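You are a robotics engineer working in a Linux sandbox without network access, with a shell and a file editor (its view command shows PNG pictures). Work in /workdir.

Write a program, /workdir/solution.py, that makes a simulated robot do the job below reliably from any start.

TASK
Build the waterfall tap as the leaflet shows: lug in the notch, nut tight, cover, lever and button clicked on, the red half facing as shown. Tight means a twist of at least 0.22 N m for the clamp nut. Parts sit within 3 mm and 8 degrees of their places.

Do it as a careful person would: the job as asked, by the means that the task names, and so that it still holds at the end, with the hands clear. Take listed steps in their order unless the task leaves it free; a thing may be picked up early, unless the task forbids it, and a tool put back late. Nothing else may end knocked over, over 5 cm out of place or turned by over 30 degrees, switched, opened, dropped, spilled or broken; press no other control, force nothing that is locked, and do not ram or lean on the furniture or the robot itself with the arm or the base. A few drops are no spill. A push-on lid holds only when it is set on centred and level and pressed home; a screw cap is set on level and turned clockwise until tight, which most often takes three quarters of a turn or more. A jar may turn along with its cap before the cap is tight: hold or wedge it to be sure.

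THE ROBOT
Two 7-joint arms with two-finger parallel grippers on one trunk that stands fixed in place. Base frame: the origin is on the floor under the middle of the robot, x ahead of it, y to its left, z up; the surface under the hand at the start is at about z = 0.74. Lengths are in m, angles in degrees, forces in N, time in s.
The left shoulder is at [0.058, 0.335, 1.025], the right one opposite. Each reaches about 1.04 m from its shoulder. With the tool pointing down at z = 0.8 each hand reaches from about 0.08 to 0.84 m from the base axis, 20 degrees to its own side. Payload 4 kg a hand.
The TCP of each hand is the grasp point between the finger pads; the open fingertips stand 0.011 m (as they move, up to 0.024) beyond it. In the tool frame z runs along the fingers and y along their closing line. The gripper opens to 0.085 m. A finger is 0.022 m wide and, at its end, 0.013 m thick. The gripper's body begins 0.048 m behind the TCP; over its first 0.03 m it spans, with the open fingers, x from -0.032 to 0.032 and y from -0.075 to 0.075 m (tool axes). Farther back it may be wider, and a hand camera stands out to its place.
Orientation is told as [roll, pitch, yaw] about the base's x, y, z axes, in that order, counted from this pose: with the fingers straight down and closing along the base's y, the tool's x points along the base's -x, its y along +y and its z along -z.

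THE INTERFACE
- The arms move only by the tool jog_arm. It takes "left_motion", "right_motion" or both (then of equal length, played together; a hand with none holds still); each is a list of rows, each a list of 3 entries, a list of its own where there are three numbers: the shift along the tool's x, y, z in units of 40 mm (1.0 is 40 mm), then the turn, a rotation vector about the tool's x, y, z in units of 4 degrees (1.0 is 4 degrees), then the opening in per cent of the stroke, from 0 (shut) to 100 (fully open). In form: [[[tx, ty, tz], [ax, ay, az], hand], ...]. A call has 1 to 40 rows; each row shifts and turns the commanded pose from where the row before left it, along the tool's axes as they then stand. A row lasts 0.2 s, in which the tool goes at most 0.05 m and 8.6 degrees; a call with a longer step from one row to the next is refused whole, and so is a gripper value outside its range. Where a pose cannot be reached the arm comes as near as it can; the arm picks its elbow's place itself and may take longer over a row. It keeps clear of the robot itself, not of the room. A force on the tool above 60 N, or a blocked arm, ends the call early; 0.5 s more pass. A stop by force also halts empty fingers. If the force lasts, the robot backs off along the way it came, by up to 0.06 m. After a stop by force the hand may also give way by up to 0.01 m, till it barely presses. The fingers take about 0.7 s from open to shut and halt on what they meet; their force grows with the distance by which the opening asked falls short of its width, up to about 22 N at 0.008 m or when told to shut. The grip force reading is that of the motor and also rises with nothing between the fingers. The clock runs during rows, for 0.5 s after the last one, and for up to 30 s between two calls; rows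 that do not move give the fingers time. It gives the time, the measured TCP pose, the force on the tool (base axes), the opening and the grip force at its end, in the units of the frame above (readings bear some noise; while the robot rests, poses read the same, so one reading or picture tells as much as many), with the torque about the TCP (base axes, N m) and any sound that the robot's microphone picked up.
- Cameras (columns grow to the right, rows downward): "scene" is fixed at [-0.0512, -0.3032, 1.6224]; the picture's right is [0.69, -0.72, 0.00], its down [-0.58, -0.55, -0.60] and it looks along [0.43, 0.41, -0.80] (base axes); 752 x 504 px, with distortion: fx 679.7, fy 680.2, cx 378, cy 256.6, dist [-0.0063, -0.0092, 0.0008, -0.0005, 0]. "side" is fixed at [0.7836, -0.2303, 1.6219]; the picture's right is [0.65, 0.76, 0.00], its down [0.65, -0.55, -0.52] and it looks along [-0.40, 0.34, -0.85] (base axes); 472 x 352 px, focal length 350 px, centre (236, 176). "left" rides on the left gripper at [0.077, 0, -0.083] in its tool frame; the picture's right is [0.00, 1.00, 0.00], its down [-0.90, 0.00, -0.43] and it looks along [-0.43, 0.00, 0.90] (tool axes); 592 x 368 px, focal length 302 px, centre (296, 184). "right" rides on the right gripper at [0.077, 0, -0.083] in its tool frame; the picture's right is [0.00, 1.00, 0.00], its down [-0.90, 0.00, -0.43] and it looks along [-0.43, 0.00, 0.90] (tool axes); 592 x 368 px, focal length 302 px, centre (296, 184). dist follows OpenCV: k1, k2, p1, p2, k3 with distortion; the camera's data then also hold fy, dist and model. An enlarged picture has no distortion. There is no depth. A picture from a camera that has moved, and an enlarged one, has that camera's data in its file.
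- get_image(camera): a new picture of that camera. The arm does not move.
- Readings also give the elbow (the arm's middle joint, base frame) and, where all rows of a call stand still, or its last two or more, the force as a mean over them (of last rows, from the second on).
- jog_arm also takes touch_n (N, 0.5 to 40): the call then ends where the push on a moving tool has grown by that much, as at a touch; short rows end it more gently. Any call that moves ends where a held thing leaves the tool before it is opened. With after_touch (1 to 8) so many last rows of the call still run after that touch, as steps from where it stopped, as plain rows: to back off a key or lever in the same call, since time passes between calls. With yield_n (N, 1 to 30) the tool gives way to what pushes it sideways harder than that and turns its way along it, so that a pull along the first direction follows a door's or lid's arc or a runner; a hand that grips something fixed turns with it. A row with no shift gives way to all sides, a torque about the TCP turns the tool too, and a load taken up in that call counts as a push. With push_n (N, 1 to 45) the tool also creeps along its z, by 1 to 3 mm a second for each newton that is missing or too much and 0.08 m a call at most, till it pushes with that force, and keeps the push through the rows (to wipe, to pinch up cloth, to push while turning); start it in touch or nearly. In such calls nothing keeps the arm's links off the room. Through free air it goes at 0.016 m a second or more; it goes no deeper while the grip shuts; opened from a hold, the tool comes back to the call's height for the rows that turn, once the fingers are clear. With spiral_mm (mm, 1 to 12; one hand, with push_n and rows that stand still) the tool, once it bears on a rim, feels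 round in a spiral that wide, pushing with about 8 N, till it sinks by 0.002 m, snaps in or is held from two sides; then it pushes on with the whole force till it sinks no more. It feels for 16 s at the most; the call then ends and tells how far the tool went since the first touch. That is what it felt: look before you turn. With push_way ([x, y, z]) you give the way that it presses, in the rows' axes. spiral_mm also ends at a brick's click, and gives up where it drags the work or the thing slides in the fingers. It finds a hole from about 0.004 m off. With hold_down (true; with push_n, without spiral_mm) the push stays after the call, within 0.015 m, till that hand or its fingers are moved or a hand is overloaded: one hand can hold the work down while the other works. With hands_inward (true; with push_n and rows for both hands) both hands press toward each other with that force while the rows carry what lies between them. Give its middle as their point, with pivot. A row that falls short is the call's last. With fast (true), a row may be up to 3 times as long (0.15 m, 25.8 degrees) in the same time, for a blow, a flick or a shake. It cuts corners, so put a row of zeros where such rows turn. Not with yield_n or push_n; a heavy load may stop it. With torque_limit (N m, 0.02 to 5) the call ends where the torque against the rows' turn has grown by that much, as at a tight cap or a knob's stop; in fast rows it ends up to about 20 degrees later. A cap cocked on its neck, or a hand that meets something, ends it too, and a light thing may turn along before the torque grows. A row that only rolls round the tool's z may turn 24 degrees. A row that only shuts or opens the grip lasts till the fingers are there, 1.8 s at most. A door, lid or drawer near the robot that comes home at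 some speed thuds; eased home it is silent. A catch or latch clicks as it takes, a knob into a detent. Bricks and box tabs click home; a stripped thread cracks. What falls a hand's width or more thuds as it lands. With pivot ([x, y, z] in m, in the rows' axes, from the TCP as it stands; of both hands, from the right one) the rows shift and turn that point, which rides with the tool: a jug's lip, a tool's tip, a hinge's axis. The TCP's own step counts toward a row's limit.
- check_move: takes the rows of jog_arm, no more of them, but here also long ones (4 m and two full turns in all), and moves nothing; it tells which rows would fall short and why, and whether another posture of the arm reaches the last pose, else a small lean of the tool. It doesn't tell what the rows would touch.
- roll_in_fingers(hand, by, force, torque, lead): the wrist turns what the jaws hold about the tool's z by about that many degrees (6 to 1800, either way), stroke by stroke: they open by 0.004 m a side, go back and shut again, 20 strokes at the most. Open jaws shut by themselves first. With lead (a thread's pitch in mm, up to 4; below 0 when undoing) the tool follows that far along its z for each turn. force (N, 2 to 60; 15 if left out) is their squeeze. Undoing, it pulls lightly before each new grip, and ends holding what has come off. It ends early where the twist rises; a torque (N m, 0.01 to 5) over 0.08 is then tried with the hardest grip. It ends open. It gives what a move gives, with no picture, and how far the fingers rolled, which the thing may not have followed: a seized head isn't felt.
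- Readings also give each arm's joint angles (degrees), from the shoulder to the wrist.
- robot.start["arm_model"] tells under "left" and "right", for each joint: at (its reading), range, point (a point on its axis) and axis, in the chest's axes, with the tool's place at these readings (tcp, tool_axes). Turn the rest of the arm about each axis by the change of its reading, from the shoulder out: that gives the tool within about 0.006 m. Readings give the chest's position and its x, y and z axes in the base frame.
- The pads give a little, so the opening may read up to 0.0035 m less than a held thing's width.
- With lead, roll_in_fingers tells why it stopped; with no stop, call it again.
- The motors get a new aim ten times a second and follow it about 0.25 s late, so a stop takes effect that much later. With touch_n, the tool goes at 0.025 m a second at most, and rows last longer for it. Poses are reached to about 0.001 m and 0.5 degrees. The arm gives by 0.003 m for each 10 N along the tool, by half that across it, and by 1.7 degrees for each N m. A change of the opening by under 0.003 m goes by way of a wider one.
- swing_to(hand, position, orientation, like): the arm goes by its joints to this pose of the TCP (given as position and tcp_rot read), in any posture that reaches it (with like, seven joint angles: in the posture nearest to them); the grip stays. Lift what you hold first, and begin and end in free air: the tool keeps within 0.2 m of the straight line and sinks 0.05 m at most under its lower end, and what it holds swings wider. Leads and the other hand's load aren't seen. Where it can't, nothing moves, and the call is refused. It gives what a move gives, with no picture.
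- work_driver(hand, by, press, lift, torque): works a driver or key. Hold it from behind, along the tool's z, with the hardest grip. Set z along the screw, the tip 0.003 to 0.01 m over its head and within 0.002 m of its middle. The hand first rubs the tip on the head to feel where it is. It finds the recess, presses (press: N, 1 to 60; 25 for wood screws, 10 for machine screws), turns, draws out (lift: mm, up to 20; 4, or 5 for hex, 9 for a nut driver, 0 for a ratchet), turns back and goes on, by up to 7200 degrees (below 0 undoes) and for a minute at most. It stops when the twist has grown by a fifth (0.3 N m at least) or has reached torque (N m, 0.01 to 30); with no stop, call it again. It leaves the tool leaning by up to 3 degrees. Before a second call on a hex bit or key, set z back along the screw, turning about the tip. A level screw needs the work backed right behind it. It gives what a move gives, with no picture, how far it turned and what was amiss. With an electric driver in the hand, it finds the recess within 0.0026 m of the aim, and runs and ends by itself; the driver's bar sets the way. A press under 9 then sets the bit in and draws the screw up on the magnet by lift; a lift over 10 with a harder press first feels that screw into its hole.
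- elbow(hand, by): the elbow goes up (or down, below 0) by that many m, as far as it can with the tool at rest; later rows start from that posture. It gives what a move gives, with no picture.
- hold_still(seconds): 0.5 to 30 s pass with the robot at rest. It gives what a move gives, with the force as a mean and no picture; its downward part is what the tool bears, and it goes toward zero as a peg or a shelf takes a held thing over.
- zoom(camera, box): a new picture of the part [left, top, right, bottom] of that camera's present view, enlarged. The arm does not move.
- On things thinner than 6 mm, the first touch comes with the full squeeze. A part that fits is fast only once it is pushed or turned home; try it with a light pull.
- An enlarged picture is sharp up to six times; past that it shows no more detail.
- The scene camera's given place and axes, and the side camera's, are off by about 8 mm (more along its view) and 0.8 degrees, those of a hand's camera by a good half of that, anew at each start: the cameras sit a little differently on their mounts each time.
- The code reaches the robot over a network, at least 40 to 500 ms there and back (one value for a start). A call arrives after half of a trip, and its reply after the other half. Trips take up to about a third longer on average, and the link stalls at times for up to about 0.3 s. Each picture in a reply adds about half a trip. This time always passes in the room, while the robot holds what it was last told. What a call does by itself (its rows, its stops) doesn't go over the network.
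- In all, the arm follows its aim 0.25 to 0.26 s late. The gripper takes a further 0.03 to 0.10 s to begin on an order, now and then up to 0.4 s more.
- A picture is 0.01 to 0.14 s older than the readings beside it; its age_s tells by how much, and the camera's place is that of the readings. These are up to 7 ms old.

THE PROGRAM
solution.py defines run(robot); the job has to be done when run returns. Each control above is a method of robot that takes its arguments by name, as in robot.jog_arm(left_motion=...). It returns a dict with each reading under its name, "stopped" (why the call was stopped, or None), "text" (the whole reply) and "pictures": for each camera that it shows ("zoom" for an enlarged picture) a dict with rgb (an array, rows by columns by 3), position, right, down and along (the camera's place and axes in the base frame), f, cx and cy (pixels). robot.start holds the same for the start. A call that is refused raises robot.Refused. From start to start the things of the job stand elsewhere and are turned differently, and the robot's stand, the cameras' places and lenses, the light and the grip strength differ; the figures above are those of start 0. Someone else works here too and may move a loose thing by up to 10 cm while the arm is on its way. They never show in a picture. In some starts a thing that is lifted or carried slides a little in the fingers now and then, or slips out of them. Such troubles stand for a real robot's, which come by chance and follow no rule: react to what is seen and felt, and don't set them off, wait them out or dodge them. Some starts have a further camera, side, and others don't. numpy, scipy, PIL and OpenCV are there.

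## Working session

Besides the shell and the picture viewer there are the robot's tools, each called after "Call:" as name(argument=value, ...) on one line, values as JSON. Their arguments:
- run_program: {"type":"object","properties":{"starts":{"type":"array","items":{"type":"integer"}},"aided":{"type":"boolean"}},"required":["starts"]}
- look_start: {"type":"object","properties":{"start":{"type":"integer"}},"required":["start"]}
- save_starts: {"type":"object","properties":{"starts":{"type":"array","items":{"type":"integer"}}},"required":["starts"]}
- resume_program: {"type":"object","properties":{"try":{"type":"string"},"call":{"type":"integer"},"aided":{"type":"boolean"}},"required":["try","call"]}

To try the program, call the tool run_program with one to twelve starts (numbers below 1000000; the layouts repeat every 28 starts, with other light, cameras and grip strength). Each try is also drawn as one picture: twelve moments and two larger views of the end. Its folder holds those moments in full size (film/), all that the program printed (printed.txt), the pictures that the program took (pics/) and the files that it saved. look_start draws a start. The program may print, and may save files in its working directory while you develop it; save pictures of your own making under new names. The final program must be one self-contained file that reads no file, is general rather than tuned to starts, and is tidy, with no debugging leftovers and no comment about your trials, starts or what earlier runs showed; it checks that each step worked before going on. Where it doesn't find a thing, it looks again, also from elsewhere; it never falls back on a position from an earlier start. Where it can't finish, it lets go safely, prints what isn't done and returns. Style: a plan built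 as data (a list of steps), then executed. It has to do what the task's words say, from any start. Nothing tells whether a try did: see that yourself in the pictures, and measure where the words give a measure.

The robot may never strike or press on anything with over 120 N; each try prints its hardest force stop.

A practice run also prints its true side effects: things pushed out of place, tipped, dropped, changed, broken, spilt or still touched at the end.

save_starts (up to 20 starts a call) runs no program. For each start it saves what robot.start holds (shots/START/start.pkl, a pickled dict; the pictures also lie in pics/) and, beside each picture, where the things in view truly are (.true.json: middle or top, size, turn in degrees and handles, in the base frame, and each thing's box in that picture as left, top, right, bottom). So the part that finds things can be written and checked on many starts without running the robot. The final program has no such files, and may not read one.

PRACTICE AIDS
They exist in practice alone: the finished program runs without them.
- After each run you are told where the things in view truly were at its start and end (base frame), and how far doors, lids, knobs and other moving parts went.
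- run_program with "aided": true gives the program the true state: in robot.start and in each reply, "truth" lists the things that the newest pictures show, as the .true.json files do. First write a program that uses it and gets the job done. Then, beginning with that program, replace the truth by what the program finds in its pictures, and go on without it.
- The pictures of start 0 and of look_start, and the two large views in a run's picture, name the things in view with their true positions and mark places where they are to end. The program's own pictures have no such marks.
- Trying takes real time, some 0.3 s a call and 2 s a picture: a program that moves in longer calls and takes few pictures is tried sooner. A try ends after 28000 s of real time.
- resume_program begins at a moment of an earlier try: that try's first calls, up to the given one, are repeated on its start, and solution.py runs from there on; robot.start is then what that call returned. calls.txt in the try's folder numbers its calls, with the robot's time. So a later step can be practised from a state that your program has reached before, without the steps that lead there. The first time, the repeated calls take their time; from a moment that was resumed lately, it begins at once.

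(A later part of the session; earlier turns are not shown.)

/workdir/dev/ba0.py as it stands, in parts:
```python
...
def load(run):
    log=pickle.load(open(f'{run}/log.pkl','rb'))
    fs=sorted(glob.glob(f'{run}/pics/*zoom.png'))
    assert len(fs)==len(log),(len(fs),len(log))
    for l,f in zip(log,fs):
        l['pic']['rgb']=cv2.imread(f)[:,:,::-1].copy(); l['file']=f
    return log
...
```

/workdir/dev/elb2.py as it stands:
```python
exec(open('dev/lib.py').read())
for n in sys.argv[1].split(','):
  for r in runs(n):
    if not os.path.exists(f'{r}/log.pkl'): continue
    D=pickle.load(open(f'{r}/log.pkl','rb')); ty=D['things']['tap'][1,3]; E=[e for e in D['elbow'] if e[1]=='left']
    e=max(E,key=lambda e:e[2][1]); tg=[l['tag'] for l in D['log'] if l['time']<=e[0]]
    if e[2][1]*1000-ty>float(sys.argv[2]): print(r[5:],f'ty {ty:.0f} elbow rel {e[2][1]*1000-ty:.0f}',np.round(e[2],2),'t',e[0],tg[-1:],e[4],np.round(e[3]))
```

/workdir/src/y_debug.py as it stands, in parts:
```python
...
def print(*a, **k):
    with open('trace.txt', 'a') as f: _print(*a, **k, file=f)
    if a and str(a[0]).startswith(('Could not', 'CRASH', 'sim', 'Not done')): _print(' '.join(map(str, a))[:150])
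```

Call:
run_program(starts=[41,42,43,45,46,47,49,50,51,52], aided=true)

```text
start 41: the program ran to its end; ended at 1823 s after 662 calls; force stops 0; side effects: none; picture: runs/030_start41/film.png
truly, at the start (base frame, m): flow comb middle [0.389, -0.157, 0.753], turned 21.0 degrees; tap cartridge middle [0.546, -0.202, 0.775], turned 45.0 degrees; pop-up rod middle [0.364, 0.139, 0.79], turned -127.0 degrees; clamp nut middle [0.566, 0.14, 0.748], turned -87.0 degrees; dome cover middle [0.581, -0.096, 0.753], turned -90.0 degrees; mixer lever middle [0.413, -0.277, 0.752], turned -111.0 degrees; red and blue index button middle [0.594, -0.283, 0.747], turned 22.0 degrees; rod stand middle [0.365, 0.14, 0.756], turned -127.0 degrees
truly, at the end (base frame, m): flow comb middle [0.318, -0.145, 0.746], turned -81.0 degrees; tap cartridge middle [0.546, -0.202, 0.775], turned 45.0 degrees; pop-up rod middle [0.524, 0.194, 0.745], turned 15.0 degrees; clamp nut middle [0.494, 0.09, 0.748], turned -136.0 degrees; dome cover middle [0.421, 0.136, 0.766], turned -25.0 degrees; mixer lever middle [0.41, -0.285, 0.752], turned 20.0 degrees; red and blue index button middle [0.498, -0.26, 0.75], turned 31.0 degrees; rod stand middle [0.364, 0.14, 0.756], turned -128.0 degrees
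Could not mend cover: the cover is not in sight
Could not mend comb: stopped in row 12 (left hand): the held thing left the tool; the commanded pose is now the measured one
Could not mend comb: no grasp reaches the comb
Could not mend button: no grasp reaches the button
Could not mend rod: the fingers missed the rod
Could not mend rod: the fingers missed the rod
Could not mend rod: the fingers missed the rod
Could not mend rod: the fingers missed the rod
Could not mend rod: the fingers missed the rod
sim 1822.5 real 2992 pictures 181 calls 483 max left elbow y 0.3927 swings 26 turn 0.5

start 42: the program ran to its end; ended at 1292 s after 522 calls; force stops 0; side effects: none; picture: runs/030_start42/film.png
truly, at the start (base frame, m): flow comb middle [0.429, 0.184, 0.753], turned -112.0 degrees; tap cartridge middle [0.464, 0.087, 0.775], turned 26.0 degrees; pop-up rod middle [0.629, 0.126, 0.79], turned -70.0 degrees; clamp nut middle [0.383, 0.054, 0.748], turned -2.0 degrees; dome cover middle [0.565, -0.146, 0.753], turned 17.0 degrees; mixer lever middle [0.457, -0.279, 0.752], turned 49.0 degrees; red and blue index button middle [0.446, -0.181, 0.747], turned 115.0 degrees; rod stand middle [0.628, 0.128, 0.756], turned -70.0 degrees; leaflet middle [0.821, 0.09, 0.873], turned -77.0 degrees
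truly, at the end (base frame, m): flow comb middle [0.492, 0.155, 0.746], turned -102.0 degrees; tap cartridge middle [0.464, 0.087, 0.775], turned 26.0 degrees; pop-up rod middle [0.438, 0.198, 0.745], turned -15.0 degrees; clamp nut middle [0.546, 0.19, 0.748], turned 119.0 degrees; dome cover middle [0.568, -0.178, 0.753], turned 65.0 degrees; mixer lever middle [0.507, -0.322, 0.752], turned 3.0 degrees; red and blue index button middle [0.464, -0.149, 0.747], turned -6.0 degrees
Could not mend nut: the arm fell short
Could not mend nut: the arm fell short
Could not mend nut: the arm fell short
Could not mend comb: the arm fell short
Could not mend comb: the arm fell short
Could not mend comb: the arm fell short
Could not mend comb: the arm fell short
Could not mend comb: the arm fell short
Could not drop button: the arm fell short
Could not drop button: the arm fell short
Could not mend rod: no grasp reaches the rod
sim 1291.8 real 1968 pictures 92 calls 432 max left elbow y 0.4641 swings 21 turn 0.3

start 43: the program ran to its end; ended at 1422 s after 566 calls; force stops 0; side effects: none; picture: runs/030_start43/film.png
truly, at the start (base frame, m): flow comb middle [0.585, 0.001, 0.753], turned -36.0 degrees; tap cartridge middle [0.477, -0.11, 0.775], turned 7.0 degrees; pop-up rod middle [0.433, 0.287, 0.79], turned -54.0 degrees; clamp nut middle [0.379, 0.079, 0.748], turned 2.0 degrees; dome cover middle [0.523, -0.205, 0.753], turned -179.0 degrees; mixer lever middle [0.439, -0.301, 0.752], turned -43.0 degrees; red and blue index button middle [0.594, -0.06, 0.747], turned -139.0 degrees; rod stand middle [0.431, 0.288, 0.756], turned -54.0 degrees; leaflet middle [0.758, -0.004, 0.873], turned -82.0 degrees
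truly, at the end (base frame, m): flow comb middle [0.652, 0.305, 0.753], turned 30.0 degrees; tap cartridge middle [0.517, -0.065, 0.775], turned 26.0 degrees; pop-up rod middle [0.558, 0.318, 0.745], turned 128.0 degrees; clamp nut middle [0.476, 0.163, 0.748], turned 114.0 degrees; dome cover middle [0.465, -0.25, 0.753], turned -99.0 degrees; mixer lever middle [0.445, -0.078, 0.752], turned -148.0 degrees; red and blue index button middle [0.556, -0.15, 0.747], turned -137.0 degrees; rod stand middle [0.431, 0.288, 0.756], turned -54.0 degrees
Could not drop cover: the cover is no longer where it was
Could not mend cover: the arm fell short
Could not mend nut: the arm fell short
Could not mend nut: the arm fell short
Could not mend nut: the arm fell short
Could not mend nut: the arm fell short
Could not mend rod: the fingers missed the rod
Could not mend rod: the fingers missed the rod
Could not mend rod: the fingers missed the rod
Could not mend rod: the fingers missed the rod
Could not mend rod: the fingers missed the rod
sim 1421.9 real 2382 pictures 125 calls 443 max left elbow y 0.5062 swings 28 turn 0.5

start 45: the program ran to its end; ended at 2195 s after 830 calls; force stops 0; side effects: none; picture: runs/030_start45/film.png
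truly, at the start (base frame, m): flow comb middle [0.328, 0.042, 0.753], turned -1.0 degrees; tap cartridge middle [0.572, 0.22, 0.775], turned 78.0 degrees; pop-up rod middle [0.406, 0.027, 0.79], turned -51.0 degrees; clamp nut middle [0.336, 0.197, 0.748], turned 61.0 degrees; dome cover middle [0.551, 0.08, 0.753], turned -82.0 degrees; mixer lever middle [0.546, -0.076, 0.752], turned -58.0 degrees; red and blue index button middle [0.44, -0.35, 0.747], turned -159.0 degrees; rod stand middle [0.405, 0.028, 0.756], turned -51.0 degrees; leaflet middle [0.783, -0.147, 0.873], turned -84.0 degrees
truly, at the end (base frame, m): flow comb middle [0.415, 0.141, 0.753], turned -150.0 degrees; tap cartridge middle [0.572, 0.22, 0.775], turned 78.0 degrees; pop-up rod middle [0.519, -0.343, 0.745], turned 42.0 degrees; clamp nut middle [0.494, 0.04, 0.748], turned -114.0 degrees; dome cover middle [0.482, 0.139, 0.753], turned 49.0 degrees; mixer lever middle [0.39, -0.102, 0.759], turned 8.0 degrees; red and blue index button middle [0.414, -0.25, 0.747], turned 161.0 degrees; rod stand middle [0.405, 0.028, 0.756], turned -51.0 degrees
Could not mend lever: the lever is not in sight
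Could not mend nut: stopped in row 8 (left hand): the held thing left the tool; the commanded pose is now the measured one
Could not mend button: stopped in row 22 (left hand): the arm was blocked; the commanded pose is now the measured one
Could not mend rod: the fingers missed the rod
Could not mend rod: the fingers missed the rod
Could not mend rod: no grasp reaches the rod
sim 2194.5 real 3534 pictures 186 calls 646 max left elbow y 0.4932 swings 45 turn 0.4

start 46: the program ran to its end; ended at 1961 s after 726 calls; force stops 0; side effects: none; picture: runs/030_start46/film.png
truly, at the start (base frame, m): flow comb middle [0.455, 0.116, 0.753], turned -96.0 degrees; tap cartridge middle [0.65, -0.241, 0.775], turned 40.0 degrees; pop-up rod middle [0.512, 0.069, 0.79], turned -103.0 degrees; clamp nut middle [0.586, 0.179, 0.748], turned 167.0 degrees; dome cover middle [0.439, -0.131, 0.753], turned 165.0 degrees; mixer lever middle [0.548, -0.309, 0.752], turned -70.0 degrees; red and blue index button middle [0.476, 0.003, 0.747], turned 172.0 degrees; rod stand middle [0.512, 0.07, 0.756], turned -103.0 degrees
truly, at the end (base frame, m): 
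Could not mend lever: the lever is not in sight
Could not mend cover: the arm fell short
Could not mend cover: the arm fell short
Could not mend cover: the arm fell short
Could not mend cover: the arm fell short
Could not mend cover: the arm fell short
Could not drop button: the fingers missed the button
Could not mend rod: the fingers missed the rod
Could not mend rod: the fingers missed the rod
Could not mend rod: the fingers missed the rod
Could not mend rod: the fingers missed the rod
Could not mend rod: the fingers missed the rod
sim 1960.7 real 3041 pictures 179 calls 549 max left elbow y 0.4352 swings 23 turn 0.4

start 47: the program ran to its end; ended at 1864 s after 723 calls; force stops 0; side effects: none; picture: runs/030_start47/film.png
truly, at the start (base frame, m): flow comb middle [0.623, -0.053, 0.753], turned -95.0 degrees; tap cartridge middle [0.675, 0.039, 0.775], turned -54.0 degrees; pop-up rod middle [0.552, 0.19, 0.79], turned -81.0 degrees; clamp nut middle [0.681, 0.224, 0.748], turned 63.0 degrees; dome cover middle [0.445, 0.091, 0.753], turned -5.0 degrees; mixer lever middle [0.639, -0.195, 0.752], turned -14.0 degrees; red and blue index button middle [0.48, -0.033, 0.747], turned 4.0 degrees; rod stand middle [0.551, 0.192, 0.756], turned -81.0 degrees
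truly, at the end (base frame, m): flow comb middle [0.557, -0.149, 0.753], turned -180.0 degrees; tap cartridge middle [0.675, 0.039, 0.775], turned -54.0 degrees; pop-up rod middle [0.602, 0.261, 0.745], turned 116.0 degrees; clamp nut middle [0.571, 0.326, 0.748], turned 75.0 degrees; dome cover middle [0.49, 0.376, 0.753], turned -104.0 degrees; mixer lever middle [0.608, -0.268, 0.752], turned 36.0 degrees; red and blue index button middle [0.556, -0.1, 0.747], turned -97.0 degrees; rod stand middle [0.551, 0.192, 0.756], turned -81.0 degrees
Could not drop lever: stopped in row 13 (right hand): the held thing left the tool; the commanded pose is now the measured one
Could not mend lever: the arm fell short
Could not drop cover: the fingers missed the cover
Could not mend cover: the arm fell short
Could not mend cover: the arm fell short
Could not mend cover: the arm fell short
Could not mend cover: the arm fell short
Could not mend cover: stopped in row 8 (left hand): the held thing left the tool; the commanded pose is now the measured one
Could not mend rod: stopped in row 1 (left hand): the held thing left the tool; the commanded pose is now the measured one
Could not mend rod: the fingers missed the rod
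Could not mend rod: the fingers missed the rod
Could not mend rod: the fingers missed the rod
Could not mend rod: the fingers missed the rod
sim 1863.6 real 2974 pictures 147 calls 578 max left elbow y 0.489 swings 30 turn 0.6

start 49: the program ran to its end; ended at 1830 s after 623 calls; force stops 0; side effects: wt nut was dropped, not set down; wt lever was dropped, not set down; picture: runs/030_start49/film.png
truly, at the start (base frame, m): flow comb middle [0.487, 0.114, 0.753], turned 37.0 degrees; tap cartridge middle [0.321, 0.362, 0.775], turned -43.0 degrees; pop-up rod middle [0.411, 0.209, 0.79], turned -123.0 degrees; clamp nut middle [0.282, 0.028, 0.748], turned 14.0 degrees; dome cover middle [0.441, -0.231, 0.753], turned -54.0 degrees; mixer lever middle [0.516, -0.012, 0.752], turned 102.0 degrees; red and blue index button middle [0.297, 0.299, 0.747], turned -138.0 degrees; leaflet middle [0.703, -0.052, 0.873], turned -93.0 degrees; rod stand middle [0.411, 0.21, 0.756], turned -123.0 degrees
truly, at the end (base frame, m): flow comb middle [0.445, -0.201, 0.753], turned 180.0 degrees; tap cartridge middle [0.321, 0.362, 0.775], turned -43.0 degrees; pop-up rod middle [0.469, 0.338, 0.745], turned -32.0 degrees; clamp nut middle [0.365, -0.088, 0.748], turned 102.0 degrees; dome cover middle [0.407, 0.628, 0.753], turned -120.0 degrees; mixer lever middle [0.041, -0.206, 0.058], turned -33.0 degrees; red and blue index button middle [0.447, 0.356, 0.747], turned -88.0 degrees; rod stand middle [0.411, 0.21, 0.756], turned -123.0 degrees
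Could not drop lever: stopped in row 8 (left hand): the held thing left the tool; the commanded pose is now the measured one
Could not drop lever: stopped in row 8 (left hand): the held thing left the tool; the commanded pose is now the measured one
Could not mend lever: the arm fell short
Could not mend lever: the arm fell short
Could not mend lever: the lever is not in sight
Could not mend cover: the arm fell short
Could not mend cover: the arm fell short
Could not mend cover: the arm fell short
Could not mend cover: stopped in row 28 (right hand): the held thing left the tool; the commanded pose is now the measured one
Could not mend cover: stopped in row 15 (left hand): the held thing left the tool; the commanded pose is now the measured one
Could not drop comb: the comb is no longer where it was
Could not mend rod: no grasp reaches the rod
sim 1830.3 real 3177 pictures 152 calls 473 max left elbow y 0.4413 swings 29 turn 0.7

start 50: the program ran to its end; ended at 1498 s after 567 calls; force stops 0; side effects: none; picture: runs/030_start50/film.png
truly, at the start (base frame, m): flow comb middle [0.319, -0.214, 0.753], turned -159.0 degrees; tap cartridge middle [0.235, -0.013, 0.775], turned 172.0 degrees; pop-up rod middle [0.31, 0.033, 0.79], turned -103.0 degrees; clamp nut middle [0.363, 0.154, 0.748], turned -14.0 degrees; dome cover middle [0.432, -0.188, 0.753], turned 73.0 degrees; mixer lever middle [0.409, -0.007, 0.752], turned -19.0 degrees; red and blue index button middle [0.487, -0.124, 0.747], turned 143.0 degrees; rod stand middle [0.31, 0.034, 0.756], turned -103.0 degrees; leaflet middle [0.722, -0.016, 0.873], turned -98.0 degrees
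truly, at the end (base frame, m): flow comb middle [0.405, -0.201, 0.753], turned -120.0 degrees; tap cartridge middle [0.235, -0.013, 0.775], turned 172.0 degrees; pop-up rod middle [0.447, -0.08, 0.8], turned -43.0 degrees; clamp nut middle [0.328, 0.146, 0.748], turned 22.0 degrees; dome cover middle [0.444, -0.297, 0.753], turned -112.0 degrees; mixer lever middle [0.537, 0.06, 0.752], turned 63.0 degrees; red and blue index button middle [0.407, 0.091, 0.747], turned 132.0 degrees; rod stand middle [0.309, 0.034, 0.756], turned -103.0 degrees
Could not mend lever: the arm fell short
Could not drop nut: stopped in row 8 (left hand): the held thing left the tool; the commanded pose is now the measured one
Could not mend rod: stopped in row 3 (left hand): the held thing left the tool; the commanded pose is now the measured one
sim 1497.9 real 2382 pictures 120 calls 449 max left elbow y 0.4754 swings 22 turn 0.3

start 51: the program ran to its end; ended at 1779 s after 605 calls; force stops 0; side effects: wt comb on the floor; picture: runs/030_start51/film.png
truly, at the start (base frame, m): flow comb middle [0.506, 0.204, 0.753], turned 175.0 degrees; tap cartridge middle [0.686, -0.029, 0.775], turned 103.0 degrees; pop-up rod middle [0.566, 0.277, 0.79], turned -71.0 degrees; clamp nut middle [0.525, 0.105, 0.748], turned -143.0 degrees; dome cover middle [0.435, -0.026, 0.753], turned 30.0 degrees; mixer lever middle [0.493, -0.134, 0.752], turned 179.0 degrees; red and blue index button middle [0.56, -0.211, 0.747], turned 70.0 degrees; rod stand middle [0.565, 0.278, 0.756], turned -71.0 degrees
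truly, at the end (base frame, m): flow comb middle [0.245, 0.27, 0.006], turned 158.0 degrees; tap cartridge middle [0.686, -0.029, 0.775], turned 103.0 degrees; pop-up rod middle [0.519, 0.198, 0.745], turned -131.0 degrees; clamp nut middle [0.596, 0.14, 0.748], turned 61.0 degrees; dome cover middle [0.516, -0.1, 0.753], turned -170.0 degrees; mixer lever middle [0.633, -0.084, 0.752], turned 123.0 degrees; red and blue index button middle [0.557, -0.252, 0.747], turned 55.0 degrees; rod stand middle [0.565, 0.277, 0.756], turned -71.0 degrees
Could not mend comb: no grasp reaches the comb
Could not mend button: the arm fell short
Could not mend rod: the fingers missed the rod
Could not mend rod: the fingers missed the rod
Could not mend rod: the fingers missed the rod
Could not mend rod: the fingers missed the rod
Could not mend rod: the fingers missed the rod
sim 1779.1 real 2849 pictures 132 calls 475 max left elbow y 0.4634 swings 26 turn 0.3

start 52: the program ran to its end; ended at 1315 s after 508 calls; force stops 0; side effects: none; picture: runs/030_start52/film.png
truly, at the start (base frame, m): flow comb middle [0.38, 0.18, 0.753], turned -158.0 degrees; tap cartridge middle [0.35, -0.017, 0.775], turned 106.0 degrees; pop-up rod middle [0.456, 0.071, 0.79], turned -55.0 degrees; clamp nut middle [0.443, 0.206, 0.748], turned -59.0 degrees; dome cover middle [0.529, -0.202, 0.753], turned 6.0 degrees; mixer lever middle [0.443, -0.258, 0.752], turned 147.0 degrees; red and blue index button middle [0.354, -0.2, 0.747], turned -1.0 degrees; rod stand middle [0.454, 0.072, 0.756], turned -55.0 degrees; leaflet middle [0.728, -0.046, 0.873], turned -80.0 degrees
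truly, at the end (base frame, m): flow comb middle [0.441, 0.214, 0.746], turned -161.0 degrees; tap cartridge middle [0.35, -0.017, 0.775], turned 106.0 degrees; pop-up rod middle [0.459, 0.158, 0.745], turned -15.0 degrees; clamp nut middle [0.495, 0.19, 0.748], turned 85.0 degrees; dome cover middle [0.455, -0.201, 0.753], turned -178.0 degrees; mixer lever middle [0.466, -0.331, 0.752], turned 153.0 degrees; red and blue index button middle [0.44, -0.309, 0.75], turned -25.0 degrees; rod stand middle [0.455, 0.072, 0.756], turned -55.0 degrees
Could not drop lever: the fingers missed the lever
Could not mend nut: the arm fell short
Could not mend nut: the arm fell short
Could not mend nut: the arm fell short
Could not mend nut: the arm fell short
Could not mend comb: no grasp reaches the comb
Could not mend button: no grasp reaches the button
Could not mend rod: no grasp reaches the rod
sim 1315.2 real 2135 pictures 100 calls 410 max left elbow y 0.4476 swings 22 turn 0.6
```

```bash
cd /workdir; grep -h -B2 "fell short" runs/030_start{42,43,46,47,50,51,52}/trace.txt | grep -v "^--" | cut -c1-330 | grep -v "^Could" | head -36; echo; sed -n '/MEND rod/,$p' runs/030_start41/trace.txt | head -24 | cut -c1-260
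```

```text
[577] pick nut nut like 0.90 [383.17  54.18   0.  ] err [0.2 0.2 0. ] yaw 92 tilt 0
[606] MEND nut
[612] MEND nut
[618] MEND nut
    [825] pick comb l [465.4 189.7 143.5] F[0.5 0.  0.6] gap 85.2 |  | heard: thud
[828] MEND comb
[834] MEND comb
[841] MEND comb
[847] MEND comb
[888] handover comb 50 cost 25.51 giver right room 5.00 postures [ -9.  27.   0.  96. -52.  76. 110.] [ 26.  31.   0.  87. -61.  53.  -3.] leans [51, 51]
[915] pick comb comb like 0.88 [505.18 151.44   6.  ] err [13.2 -3.6  6. ] yaw -0 tilt 90
    [952] set down comb r [509.5 150.6  29. ] F[0.5 0.1 0.6] gap 32.1 | row 14 (right hand): touch | 
[956] plan button left cost 2.62 open 35.00 leans 0 0 tcp [-0.  -0.  31.3] twists -60 -58 len 647 635
[964] plan button left cost 2.62 open 35.00 leans 0 0 tcp [-0.  -0.  31.3] twists -60 -58 len 647 635
[400] pick cover cover like 0.73 [ 540.   -206.11    0.  ] err [-0.  -0.1  0. ] yaw -85 tilt 0
[431] MEND cover
[606] pick nut nut like 0.84 [378.47  79.17   0.  ] err [-0.5  0.2  0. ] yaw 88 tilt 0
[629] MEND nut
[635] MEND nut
[642] MEND nut
[649] MEND nut
    [835] pick cover r [ 516.7 -250.7  135.9] F[ 0.   0.2 -0.9] gap 85.2 |  | heard: thud
[838] MEND cover
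[844] MEND cover
[851] MEND cover
[858] MEND cover
[898] handover cover 215 cost 8.92 giver left room 10.78 postures [  18.   51.    0.   91. -104.   79.   56.] [-16.  51.   0.  92. -77. 100. -18.] leans [90, 90]
[925] pick cover cover like 0.70 [ 491.66 -194.58   24.7 ] err [-0.3 -0.6 24.7] yaw -127 tilt 180
[338] handover lever 113 cost 16.69 giver right room 7.54 postures [-12.  53.   0.  86. -76. 101.  44.] [ 12.  53.   0.  86. -94.  85.  42.] leans [89, 89]
[373] pick lever lever like 0.68 [ 723.71 -208.36   24.1 ] err [-26.8  35.   24.1] yaw -180 tilt 180
    [697] pick cover l [595.3 289.1 123.2] F[-0.2 -1.   0.7] gap 85.3 |  | heard: thud
[700] MEND cover
[706] MEND cover
[713] MEND cover
[719] MEND cover
    [296] pick lever r [405.2  40.2 157.5] F[ 0.1 -0.2  0.5] gap 85.1 |  | heard: thud

[1337] MEND rod
[1363] find stand stand like 0.76 [364.47 140.55   0.  ] err [0.5 0.5 0. ] yaw -142 tilt 0
[1363] find stand rod like 0.17 [364.71 140.37   4.  ] err [-136.3  -57.6   11. ] yaw -87 tilt 87
[1386] find rod rod like 0.50 [507.85 240.94   2.98] err [ 6.9 42.9 10. ] yaw 175 tilt 87
[1386] plan rod left cost 4.86 open 22.00 leans 3 3 tcp [-23.5   0.   55. ] twists -69 -69 len 461 461
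[1386] plan rod right cost 2.41 open 30.00 leans 0 0 tcp [ -0.    0.  101.5] twists -42 -42 len 517 517
[1386] plan rod right cost 8.81 open 22.00 leans 3 3 tcp [-23.5   0.   55. ] twists 20 20 len 691 691
[1386] plan rod left cost 2.59 open 30.00 leans 0 0 tcp [ -0.    0.  101.5] twists 56 56 len 616 616
[1386] handover rod 735 cost 9.43 giver left room 9.86 postures [ 31.  26.   0.  94. -55.  48.  81.] [ -9.  18.   0. 104. -47.  74. -28.] leans [45, 45]
[1424] pick rod rod like 0.39 [505.94 243.05   2.98] err [ 4.9 45.  10. ] yaw 175 tilt 87
Could not mend rod: the fingers missed the rod
[1444] MEND rod
[1470] find stand stand like 0.79 [364.19 140.33   0.  ] err [0.2 0.3 0. ] yaw -142 tilt 0
[1470] find stand rod like 0.16 [364.25 140.11   4.  ] err [-126.8  -58.9   11. ] yaw 104 tilt 87
[1487] find rod rod like 0.53 [501.56 243.69   2.98] err [10.6 44.7 10. ] yaw 2 tilt 87
[1487] plan rod left cost 4.97 open 22.00 leans 3 3 tcp [-23.5   0.   55. ] twists -73 -73 len 452 452
[1487] plan rod right cost 2.41 open 30.00 leans 0 0 tcp [ -0.    0.  101.5] twists -42 -42 len 517 517
[1487] plan rod right cost 8.88 open 22.00 leans 3 3 tcp [-23.5   0.   55. ] twists 15 15 len 688 688
[1487] plan rod left cost 2.59 open 30.00 leans 0 0 tcp [ -0.    0.  101.5] twists 56 56 len 616 616
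[1487] handover rod 735 cost 9.55 giver left room 9.86 postures [ 31.  26.   0.  94. -55.  48.  81.] [ -9.  18.   0. 104. -47.  74. -28.] leans [45, 45]
[1522] pick rod rod like 0.39 [499.71 244.24   2.98] err [ 8.7 45.2 10. ] yaw 2 tilt 87
Could not mend rod: the fingers missed the rod
[1542] MEND rod
[1572] find stand stand like 0.79 [364.08 140.4    0.  ] err [0.1 0.4 0. ] yaw -142 tilt 0
```

```bash
cd /workdir; cat > dev/jl.py <<'E'
import pickle,sys,numpy as np
D=pickle.load(open(f'runs/{sys.argv[1]}/log.pkl','rb')); a,b=map(float,sys.argv[2:4])
for e in D['elbow']:
    if a<=e[0]<=b: print(e[0],e[1][0],np.round(e[2],2),np.round(e[3]).astype(int),e[4],e[5])
E
python3 dev/jl.py 030_start42 590 640; echo; python3 dev/jl.py 030_start46 830 870; echo;  python3 dev/jl.py 030_start42 914 952
```

```text
591.2 l [0.27 0.16 1.35] [ 40  40  -1 111   2  30  63] [383.  54.  26.] -52
592.9 l [0.27 0.16 1.35] [ 40  40  -1 111   2  30  63] [383.  54.  26.] -52
595.0 l [0.26 0.17 1.36] [ 39  38  -1 110   2  32  63] [382.  54.  43.] -52
597.2 l [0.23 0.2  1.39] [ 39  30  -2 107   2  44  63] [382.  53. 113.] -52
601.5 l [0.39 0.16 1.22] [ 29  62  15  48   2 103  42] [544. 187. 128.] -24
602.8 l [0.39 0.15 1.22] [ 29  62  15  48   2 103  42] [544. 187. 128.] -24
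603.6 l [0.39 0.15 1.22] [ 29  62  15  48   2 103  42] [544. 187. 128.] -24
605.9 l [0.4  0.16 1.21] [ 28  65  15  30   3 118  43] [567. 169. 186.] -23
606.7 l [0.4  0.16 1.21] [ 28  64  15  30   3 118  43] [566. 168. 192.] -23
607.5 l [0.4  0.16 1.2 ] [ 28  64  15  30   3 118  43] [566. 168. 192.] -23
608.6 l [0.39 0.16 1.22] [ 28  63  15  32   3 117  43] [565. 169. 199.] -23
609.4 r [-0.04 -0.33  1.43] [ -3 -14   0 120   0  74 103] [ 260. -341.  298.] 90
612.1 r [-0.06 -0.33  1.43] [ -2 -16   1 108   0  88 103] [ 259. -341.  370.] 90
612.9 l [0.39 0.16 1.22] [ 28  63  15  31   3 118  43] [564. 169. 204.] -23
613.8 l [0.39 0.16 1.22] [ 28  63  15  31   3 118  43] [564. 169. 204.] -23
614.8 l [0.38 0.14 1.22] [ 31  62  26  32  -4 117  47] [566. 169. 214.] -23
615.7 r [-0.05 -0.33  1.43] [ -2 -16   1 108   0  88 103] [ 259. -342.  370.] 90
618.4 r [-0.05 -0.33  1.43] [ -2 -15   1  94   0 101 103] [ 260. -340.  440.] 90
619.2 l [0.38 0.15 1.23] [ 31  61  26  32  -4 117  47] [565. 169. 220.] -23
620.1 l [0.38 0.15 1.23] [ 31  61  26  32  -4 117  47] [566. 169. 220.] -23
620.9 l [0.38 0.15 1.23] [ 30  60  22  32  -2 118  46] [565. 170. 224.] -23
621.7 r [-0.05 -0.33  1.43] [ -2 -15   1  94   0 101 103] [ 260. -340.  440.] 90
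624.4 r [-0.03 -0.33  1.43] [ -1 -12   2  79   0 113 103] [ 261. -341.  510.] 90
628.6 l [0.16 0.21 1.41] [ 54  22  40  93  -9  48 -14] [567. 140. 282.] 39
629.9 l [0.16 0.21 1.41] [ 54  22  40  93  -9  48 -14] [567. 140. 281.] 38
633.0 l [0.2  0.29 1.42] [ 20  20  -8  90  16  51 -35] [569. 139. 283.] 38
634.2 l [0.2  0.29 1.42] [ 20  20  -8  91  16  51 -35] [569. 139. 283.] 38
639.0 r [ 0.18 -0.31  1.42] [ 11  17  -9  95  14  48 -26] [ 568. -202.  283.] -31

830.0 r [ 0.25 -0.29  1.4 ] [ 13  28  -6 113 -15  36  84] [ 438. -147.  110.] 60
834.0 r [ 0.43 -0.36  1.22] [ -3  62  -9  52  -9 106 113] [ 517. -251.  136.] 104
835.2 r [ 0.43 -0.36  1.22] [ -3  62  -9  52  -9 106 113] [ 517. -251.  136.] 104
836.1 r [ 0.43 -0.36  1.22] [ -3  62  -9  52  -9 106 113] [ 517. -251.  136.] 104
838.2 r [ 0.44 -0.38  1.2 ] [ -6  65 -21  38  -1 118 107] [ 544. -261.  181.] 105
839.2 r [ 0.43 -0.38  1.2 ] [ -6  65 -21  38  -1 118 107] [ 544. -260.  186.] 105
840.0 l [-0.    0.38  1.44] [ 34 -11   7 117   1  74 -28] [263. 230. 300.] 39
842.8 l [-0.01  0.39  1.44] [ 36 -13   7 106   2  87 -29] [260. 229. 370.] 40
843.6 r [ 0.43 -0.38  1.2 ] [ -6  65 -21  38  -1 118 107] [ 544. -261.  186.] 105
844.5 r [ 0.43 -0.38  1.21] [ -6  64 -21  38  -1 118 106] [ 544. -261.  190.] 104
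845.4 r [ 0.43 -0.38  1.22] [ -7  63 -22  39  -1 118 106] [ 545. -261.  196.] 105
846.3 l [-0.01  0.39  1.44] [ 36 -13   7 106   2  87 -29] [260. 229. 369.] 40
849.0 l [-0.01  0.38  1.44] [ 36 -12   7  92   2 100 -29] [262. 229. 440.] 40
849.9 r [ 0.43 -0.38  1.21] [ -7  63 -22  39  -1 118 106] [ 545. -261.  196.] 105
851.2 r [ 0.43 -0.39  1.22] [ -8  62 -25  39   1 117 105] [ 546. -263.  208.] 105
852.1 r [ 0.43 -0.39  1.22] [ -9  63 -29  38   3 118 103] [ 545. -263.  213.] 105
853.0 l [-0.01  0.38  1.44] [ 36 -12   7  92   2 100 -29] [262. 229. 440.] 40
855.7 l [0.01 0.38 1.44] [ 36  -9   7  77   1 112 -28] [261. 229. 510.] 40
856.6 r [ 0.43 -0.39  1.22] [ -9  63 -29  38   3 118 103] [ 545. -263.  212.] 105
857.5 r [ 0.42 -0.39  1.22] [ -9  62 -29  39   2 118 103] [ 546. -263.  217.] 105
858.4 r [ 0.42 -0.4   1.23] [ -9  62 -29  39   3 118 103] [ 547. -263.  222.] 105
859.2 l [0.01 0.38 1.44] [ 36  -9   7  77   1 112 -28] [261. 229. 510.] 40
860.8 l [0.02 0.36 1.44] [ 28  -7   2  70   0 118 -27] [262. 229. 538.] 40
861.6 r [ 0.42 -0.39  1.23] [ -9  62 -29  39   3 118 103] [ 547. -263.  222.] 105
862.5 r [ 0.42 -0.4   1.23] [-10  61 -29  39   2 117 103] [ 548. -264.  226.] 105
868.6 r [ 0.21 -0.3   1.42] [ 12  21   2  88   4  49 -12] [ 617. -249.  283.] -23

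914.7 r [ 0.38 -0.1   1.17] [ 37  69 -25  26  13  92 120] [523. 151. 116.] 114
920.4 r [ 0.39 -0.1   1.17] [ 36  71 -25  37  13  81 119] [509. 153.  46.] 113
922.5 r [ 0.39 -0.1   1.16] [ 36  72 -25  38  13  79 119] [509. 153.  30.] 113
923.9 r [ 0.39 -0.1   1.16] [ 36  71 -25  39  13  78 119] [507. 152.  29.] 113
925.3 r [ 0.39 -0.1   1.16] [ 36  72 -25  39  13  78 119] [507. 152.  29.] 113
926.8 r [ 0.39 -0.1   1.16] [ 35  72 -25  39  13  78 119] [508. 151.  29.] 113
928.2 r [ 0.39 -0.1   1.16] [ 35  72 -25  39  13  78 119] [508. 151.  28.] 113
929.6 r [ 0.39 -0.1   1.16] [ 35  72 -25  39  13  78 119] [509. 150.  29.] 113
930.9 r [ 0.39 -0.1   1.16] [ 35  72 -25  39  13  78 119] [509. 150.  29.] 113
932.9 r [ 0.39 -0.11  1.17] [ 35  70 -25  39  13  79 119] [507. 149.  44.] 113
935.2 r [ 0.38 -0.11  1.18] [ 36  68 -25  29  13  91 120] [522. 146. 114.] 114
936.7 r [ 0.36 -0.08  1.17] [ 41  70 -24   4  13 113 122] [520. 145. 217.] 114
939.3 r [ 0.38 -0.11  1.17] [ 36  70 -25  36  13  82 119] [511. 151.  61.] 113
941.4 r [ 0.39 -0.1   1.16] [ 36  71 -24  38  13  80 119] [510. 151.  42.] 113
942.8 r [ 0.38 -0.11  1.16] [ 36  70 -24  38  13  80 119] [510. 150.  44.] 113
944.2 r [ 0.39 -0.1   1.17] [ 35  70 -24  38  13  80 119] [509. 150.  45.] 113
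945.7 r [ 0.39 -0.1   1.17] [ 36  70 -24  38  13  80 119] [509. 150.  45.] 113
947.1 r [ 0.39 -0.1   1.17] [ 36  70 -24  38  13  80 119] [509. 150.  45.] 113
948.6 r [ 0.39 -0.1   1.17] [ 35  70 -24  38  13  80 119] [509. 150.  45.] 113
```

```bash
cd /workdir; for s in 41 42 45 49 51 52; do echo == $s; grep -B7 "no grasp" runs/030_start$s/trace.txt | grep -v "^--\|FOUND\|stand\| like 0.[0-3]" | cut -c1-150; done 2>&1 | head -70
```

```text
== 41
[1176] find comb comb like 0.43 [ 334.46 -146.45   16.  ] err [16.5 -1.4 16. ] yaw 94 tilt 90
[1176] plan comb None
[1176] plan comb None
[1176] handover comb None
[1176] plan comb None
Could not mend comb: no grasp reaches the comb
[1288] find button button like 0.61 [ 493.72 -254.13    9.5 ] err [-4.3  5.9 13.5] yaw 0 tilt 90
[1288] find button button like 0.41 [ 499.74 -260.56   14.8 ] err [ 1.7 -0.6 18.8] yaw -121 tilt 90
[1288] plan button None
[1288] plan button None
[1288] handover button None
[1288] plan button None
Could not mend button: no grasp reaches the button
== 42
[1278] find rod rod like 0.64 [475.12  29.27   2.98] err [  37.1 -168.7   10. ] yaw 103 tilt 87
[1278] plan rod None
[1278] plan rod None
[1278] handover rod None
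[1278] plan rod None
Could not mend rod: no grasp reaches the rod
== 45
[2175] find rod rod like 0.49 [425.7  -18.92   2.98] err [-93.3 324.1  10. ] yaw 45 tilt 87
[2175] plan rod None
[2175] plan rod None
[2175] handover rod None
[2175] plan rod None
Could not mend rod: no grasp reaches the rod
== 49
[1816] find rod rod like 0.49 [447.77 298.8    2.98] err [-21.2 -39.2  10. ] yaw -178 tilt 87
[1816] plan rod None
[1816] plan rod None
[1816] handover rod None
[1816] plan rod None
Could not mend rod: no grasp reaches the rod
== 51
[1030] find comb comb like 0.48 [528.36  -2.71  29.5 ] err [ 283.4 -272.7  769.5] yaw -21 tilt 90
[1030] plan comb None
[1030] plan comb None
[1030] handover comb None
[1030] plan comb None
Could not mend comb: no grasp reaches the comb
== 52
[1073] find comb comb like 0.41 [442.47 207.91  27.  ] err [ 1.5 -6.1 27. ] yaw -180 tilt 90
[1073] plan comb None
[1073] plan comb None
[1073] handover comb None
[1073] plan comb None
Could not mend comb: no grasp reaches the comb
[1169] find button button like 0.59 [ 436.72 -315.19    9.5 ] err [-3.3 -6.2 13.5] yaw 179 tilt 90
[1169] plan button None
[1169] plan button None
[1169] handover button None
[1169] plan button None
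Could not mend button: no grasp reaches the button
[1299] find rod rod like 0.41 [ 499.2  -141.99    2.98] err [  40.2 -300.    10. ] yaw -78 tilt 87
[1299] plan rod None
[1299] plan rod None
[1299] handover rod None
[1299] plan rod None
Could not mend rod: no grasp reaches the rod
```

```bash
cd /workdir; grep -h -B4 -A1 "left the tool\|blocked" runs/030_start{41,45,47,49,50}/trace.txt | grep -A5 "handover" | cut -c1-300 | head -60; grep -h "meeting" runs/030_*/trace.txt | sed -E 's/.*meeting taker (\[[^]]*\]) (\[[^]]*\]) ([0-9.]+) (\[[^]]*\]) giver (\[[^]]*\]) ([0-9.]+).*/\2 \3 \4 \6/' | awk 'NR%2==0' | head -30
```

```text
[1041] handover comb 107 cost 9.92 giver left room 5.00 postures [ 32.  26.   0.  93. -54.  48.  80.] [ -9.  18.   0. 104. -47.  74.  17.] leans [45, 45]
[1070] pick comb comb like 0.71 [ 379.89 -190.79    6.  ] err [-13.1   2.2   6. ] yaw -179 tilt 90
    [1093] hand over comb l [ 407.5 -170.3  277.8] F[2.1 0.2 0.3] gap 0.0 | row 12 (left hand): the held thing left the tool | heard: thud
Could not mend comb: stopped in row 12 (left hand): the held thing left the tool; the commanded pose is now the measured one
[1096] MEND comb
--
--
[926] handover nut 136 cost 7.86 giver left room 8.17 postures [  22.   44.    0.  111. -110.   81.   55.] [-20.  44.   0. 111. -72.  98. -20.] leans [90, 90]
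[951] pick nut nut like 0.91 [345.56 108.52  16.1 ] err [-0.4  0.5 16.1] yaw 79 tilt 180
    [970] pick nut l [347.2 107.8 112.6] F[-0.5  0.5  0.2] gap 0.0 | row 8 (left hand): the held thing left the tool | 
Could not mend nut: stopped in row 8 (left hand): the held thing left the tool; the commanded pose is now the measured one
[974] MEND nut
--
--
[1589] handover button 490 cost 12.19 giver left room 2.00 postures [  20.   44.    0.  112. -109.   82.   41.] [-20.  44.   0. 111. -72.  98.  55.] leans [90, 90]
[1630] pick button button like 0.79 [ 353.44 -212.98   14.8 ] err [-0.6  0.  14.8] yaw 102 tilt 180
    [1654] hand over button l [ 452.5 -123.9  301.5] F[ 0.4 -0.6 -0.1] gap 13.4 | row 22 (left hand): the arm was blocked | the left upper arm leant on something, up to 15 N | stops so far: 1
Could not mend button: stopped in row 22 (left hand): the arm was blocked; the commanded pose is now the measured one
    [1659] set down button l [ 350.9 -212.3   70.6] F[-1.1 -0.4  0. ] gap 13.4 |  | the left upper arm leant on something, up to 6 N | stops so far: 1
--
--
[759] handover cover 220 cost 10.78 giver left room 14.11 postures [  9.  46.   0.  97. -97.  78.  71.] [ -7.  45.   0.  98. -83.  88. -18.] leans [85, 85]
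[782] pick cover cover like 0.68 [489.28 375.97  24.7 ] err [ 0.3  1.  24.7] yaw -2 tilt 180
    [802] pick cover l [489.1 376.  119.4] F[ 1.3  1.1 -0.1] gap 0.1 | row 8 (left hand): the held thing left the tool | 
Could not mend cover: stopped in row 8 (left hand): the held thing left the tool; the commanded pose is now the measured one
[806] plan nut left cost 2.41 open 60.60 leans 0 0 tcp [ 0.  -0.  25.8] twists -53 -43 len 636 543
--
--
[1419] handover rod 536 cost 9.58 giver left room 9.86 postures [ 17.  34.   0.  80. -51.  61.  85.] [  3.  30.   0.  84. -48.  71. -26.] leans [45, 45]
[1450] pick rod rod like 0.44 [576.61 223.16   2.98] err [-35.4 -23.8   9. ] yaw 179 tilt 87
    [1468] pick rod l [619.4 254.   45.7] F[-0.2  0.1  1. ] gap 0.0 | row 1 (left hand): the held thing left the tool | 
Could not mend rod: stopped in row 1 (left hand): the held thing left the tool; the commanded pose is now the measured one
[1472] MEND rod
--
--
[1135] handover cover 84 cost 6.95 giver right room 6.07 postures [-16.  41.   0. 124. -75.  94.   4.] [  19.   41.    0.  123. -108.   85.   63.] leans [90, 90]
[1158] pick cover cover like 0.68 [ 527.62 -166.45   24.7 ] err [ 0.6 -1.5 24.7] yaw -39 tilt 180
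    [1189] hand over cover r [ 448.8 -138.8  300.4] F[ 0.2 -1.1  0.6] gap 0.0 | row 28 (right hand): the held thing left the tool | heard: thud
Could not mend cover: stopped in row 28 (right hand): the held thing left the tool; the commanded pose is now the measured one
[1194] MEND cover
--
[1223] handover cover 84 cost 6.73 giver right room 6.07 postures [-16.  41.   0. 124. -75.  94.   4.] [  19.   41.    0.  123. -108.   85.   63.] leans [90, 90]
[1246] pick cover cover like 0.65 [527.33 -74.11  24.7 ] err [-0.7 -0.1 24.7] yaw 26 tilt 180
[1278]   meeting taker [ 21.2  41.5  20.  126.3 -99.2 101.2  74.5] [-0.6  0.4  0. ] 66.80 [ 1.03 -0.25  0.28] giver [-32.3  43.5 -21.2 122.8 -69.9  81.2  11. ] 50.40 err [  0.1 -12.   26.8] yaw -92 tilt 90 (stale)
[1294]   meeting taker [  29.7   41.7   16.4  123.7 -109.6   95.3   71.7] [-0.6  2.1  0.3] 50.60 [-0.02  0.58  0.01] giver [-32.3  43.5 -21.2 122.8 -69.9  81.2  11. ] 50.40 err [  0.1 -11.   26.8] yaw -91 tilt 90 (stale)
    [1314] set down cover l [424.4 -95.3 258.4] F[-0.7  0.1 -0.7] gap 0.2 | row 15 (left hand): the held thing left the tool | heard: thud
Could not mend cover: stopped in row 15 (left hand): the held thing left the tool; the commanded pose is now the measured one
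--
[1274] handover rod 302 cost 10.47 giver left room 9.86 postures [ 35.  22.   0. 102. -58.  43. -97.] [ -9.  12.   0. 112. -47.  72. -26.] leans [45, 45]
[1293] pick rod rod like 0.51 [442.64 225.56   2.98] err [29.6 34.6 10. ] yaw 176 tilt 87
    [1311] pick rod l [406.  185.9  33.7] F[ 0.2 -0.2 -0.1] gap 0.2 | row 3 (left hand): the held thing left the tool | hardest press of base, trunk or arm so far: 46 N | stops so far: 1
Could not mend rod: stopped in row 3 (left hand): the held thing left the tool; the commanded pose is now the measured one
[1316] MEND rod
[-0.2 -0.1  0.8] 44.80 [ 0.03 -0.71 -0.41] 44.40
[0.6 0.3 0.3] 43.50 [-0.49  0.24  0.03] 44.10
[-1.2 -0.1  0.1] 44.80 [ 0.35 -0.64 -0.8 ] 44.90
[-0.3  0.5  0.7] 18.80 [-0.52 -0.38 -0.55] 13.50
[-1.2  0.8 -0.2] 50.80 [ 0.27 -0.08 -0.02] 51.00
[-1.2 -0.5  0.2] 45.10 [0.98 0.51 0.1 ] 44.90
[1.3 0.1 0.9] 12.10 [ 0.75 -0.77  0.23] 11.90
[1.4 0.7 0.3] 12.00 [0.6  1.21 0.13] 32.10
[ 0.4 -0.4  0.5] 18.90 [0.26 0.25 0.4 ] 13.60
[-0.5 -0.1  1.2] 11.80 [ 0.83 -0.41  0.57] 32.30
[-0.5  0.   0.5] 18.60 [ 0.63  0.46 -0.01] 13.70
[ 0.6  0.3 -0.3] 44.00 [-0.56  0.77 -0.02] 43.70
[-0.2 -0.3  0.6] 12.20 [-0.61 -0.03  0.67] 32.30
[ 0.  -0.4  1.6] 18.80 [-0.37  0.4  -0.02] 13.40
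[-0.6  2.1  0.3] 50.60 [-0.02  0.58  0.01] 50.40
[0.1 0.7 0.5] 12.10 [ 0.36  0.12 -0.4 ] 31.90
[-1.2  0.   0.1] 50.70 [ 0.65  0.97 -0.43] 50.20
[ 1.1  0.7 -1.1] 11.80 [-0.31 -0.02 -0.03] 31.90
[-1.7 -1.4 -0.3] 18.90 [-1.29  0.77 -2.02] 12.70
[-0.6 -0.8  0.8] 14.00 [-0.56  0.14  0.31] 5.20
[0.7 0.5 0.4] 50.90 [ 0.83 -1.28  0.65] 50.20
[-1.7 -0.9 -0.3] 44.30 [-0.05  0.    0.21] 44.70
[-1.4  2.1 -0.4] 44.00 [-0.01  0.02 -0.78] 43.90
[ 0.2  0.3 -0.1] 50.60 [-0.31  0.56 -0.14] 51.20
[-0.9  0.4 -0.6] 44.20 [-0.39 -0.21 -0.18] 44.00
```

```bash
cd /workdir; python3 dev/jl.py 030_start45 1618 1660; grep -n "leant\|hardest" runs/030_*/trace.txt | cut -c1-260 | head -8; python3 dev/elb2.py 030 500; cat dev/elb.py | head -20
```

```text
1620.7 r [-0.05 -0.37  1.43] [ 16 -16  25 119   7  75 -19] [ 257. -392.  302.] -21
1621.8 r [-0.05 -0.37  1.43] [ 16 -16  25 119   7  75 -19] [ 257. -392.  302.] -21
1623.7 r [-0.04 -0.32  1.43] [ -8 -13   7 119   2  74 -11] [ 260. -390.  300.] -22
1624.8 r [-0.03 -0.32  1.43] [ -7 -13   7 119   2  74 -11] [ 260. -390.  300.] -22
1628.8 l [0.22 0.06 1.3 ] [ 60  49  -3  57   2  74 -48] [ 355. -213.  163.] 59
1630.4 l [0.23 0.05 1.29] [ 60  51  -3  62   2  67 -48] [ 354. -211.  120.] 59
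1634.7 l [0.24 0.03 1.26] [ 60  56  -3  65   3  59 -48] [ 353. -213.   51.] 59
1636.7 l [0.24 0.03 1.25] [ 60  57  -2  66   3  57 -48] [ 354. -213.   34.] 59
1638.0 l [0.24 0.03 1.25] [ 60  57  -2  66   3  57 -48] [ 354. -213.   34.] 59
1639.4 l [0.24 0.02 1.25] [ 60  57  -2  65   3  58 -48] [ 354. -214.   35.] 59
1640.8 l [0.24 0.02 1.25] [ 60  57  -2  66   3  57 -48] [ 353. -213.   34.] 59
1641.9 l [0.24 0.02 1.25] [ 60  57  -2  66   3  57 -48] [ 354. -212.   34.] 59
1643.3 l [0.24 0.02 1.25] [ 60  57  -2  66   3  57 -48] [ 353. -213.   34.] 59
1644.5 l [0.24 0.02 1.25] [ 60  57  -2  66   3  57 -48] [ 353. -213.   34.] 59
1646.4 l [0.23 0.03 1.26] [ 60  56  -3  65   3  59 -48] [ 353. -213.   50.] 59
1648.6 l [0.22 0.05 1.29] [ 60  51  -3  61   2  68 -48] [ 352. -214.  120.] 59
1653.5 l [0.44 0.49 1.1 ] [-22  80 -84 110 -62   5  40] [ 452. -124.  302.] 46
1658.7 l [0.23 0.03 1.27] [ 61  54  -1  65   1  61 -48] [ 351. -212.   71.] 60
runs/030_start45/trace.txt:154:    [1654] hand over button l [ 452.5 -123.9  301.5] F[ 0.4 -0.6 -0.1] gap 13.4 | row 22 (left hand): the arm was blocked | the left upper arm leant on something, up to 15 N | stops so far: 1
runs/030_start45/trace.txt:156:    [1659] set down button l [ 350.9 -212.3   70.6] F[-1.1 -0.4  0. ] gap 13.4 |  | the left upper arm leant on something, up to 6 N | stops so far: 1
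runs/030_start50/trace.txt:85:    [1002] recover l [399.  106.3 192.9] F[ 0.9  0.1 -1.2] gap 84.7 | row 9 (left hand): the arm was blocked (upper arm on something outside) | the left upper arm leant on something, up to 53 N | hardest press of base, trunk or ar
runs/030_start50/trace.txt:100:    [1149] set down button r [406.5  91.1  33.7] F[-0.9 -1.   0.2] gap 18.9 | row 12 (right hand): touch | hardest press of base, trunk or arm so far: 46 N | stops so far: 1
runs/030_start50/trace.txt:108:    [1211] pick rod l [443.6 190.7 219.4] F[-0.1  0.5 -0.6] gap 85.3 |  | heard: thud | hardest press of base, trunk or arm so far: 46 N | stops so far: 1
runs/030_start50/trace.txt:118:    [1311] pick rod l [406.  185.9  33.7] F[ 0.2 -0.2 -0.1] gap 0.2 | row 3 (left hand): the held thing left the tool | hardest press of base, trunk or arm so far: 46 N | stops so far: 1
runs/030_start50/trace.txt:134:    [1475] insert rod r [446.2 -79.6 115.8] F[ 0.6 -0.1 -0.4] gap 14.0 | row 23 (right hand): touch | hardest press of base, trunk or arm so far: 46 N | stops so far: 1
030_start45 ty -80 elbow rel 573 [0.44 0.49 1.1 ] t 1653.5 ['pick button'] [ 452. -124.  302.] [-22.  80. -84. 110. -62.   5.  40.]
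030_start46 ty -80 elbow rel 515 [0.03 0.44 1.43] t 1497.8 ['hand over button'] [262. 229. 298.] [ 74. -15.  36. 118.   9.  74.  19.]
030_start50 ty -80 elbow rel 556 [0.24 0.48 1.37] t 1001.5 ['pick button'] [399. 106. 193.] [-37.  34. -66. 118.   2.  32.  68.]
030_start52 ty -80 elbow rel 528 [0.05 0.45 1.43] t 515.8 ['hand over lever'] [259. 231. 299.] [ 81. -17.  40. 118.  12.  75.  45.]
import pickle,sys,numpy as np,glob
for r in sorted(glob.glob(f'runs/{sys.argv[1]}_start*'),key=lambda r:int(r.split('start')[1])):
    try: D=pickle.load(open(r+'/log.pkl','rb'))
    except: continue
    ty=D['things']['tap'][1,3]; E=[e for e in D['elbow'] if e[1]=='left']; i=int(np.argmax([e[2][1] for e in E]))
    print(r[9:],'tap',D['things']['tap'][:2,3].round(),'max elbow y - ty',round(E[i][2][1]*1000-ty), 'min elbow z',min(e[2][2] for e in D['elbow']))
    if E[i][2][1]>0.45:
        for e in E[i-2:i+3]: print('   ',round(e[0]),np.round(e[2],2),np.round(e[3]),e[4],e[5])
```

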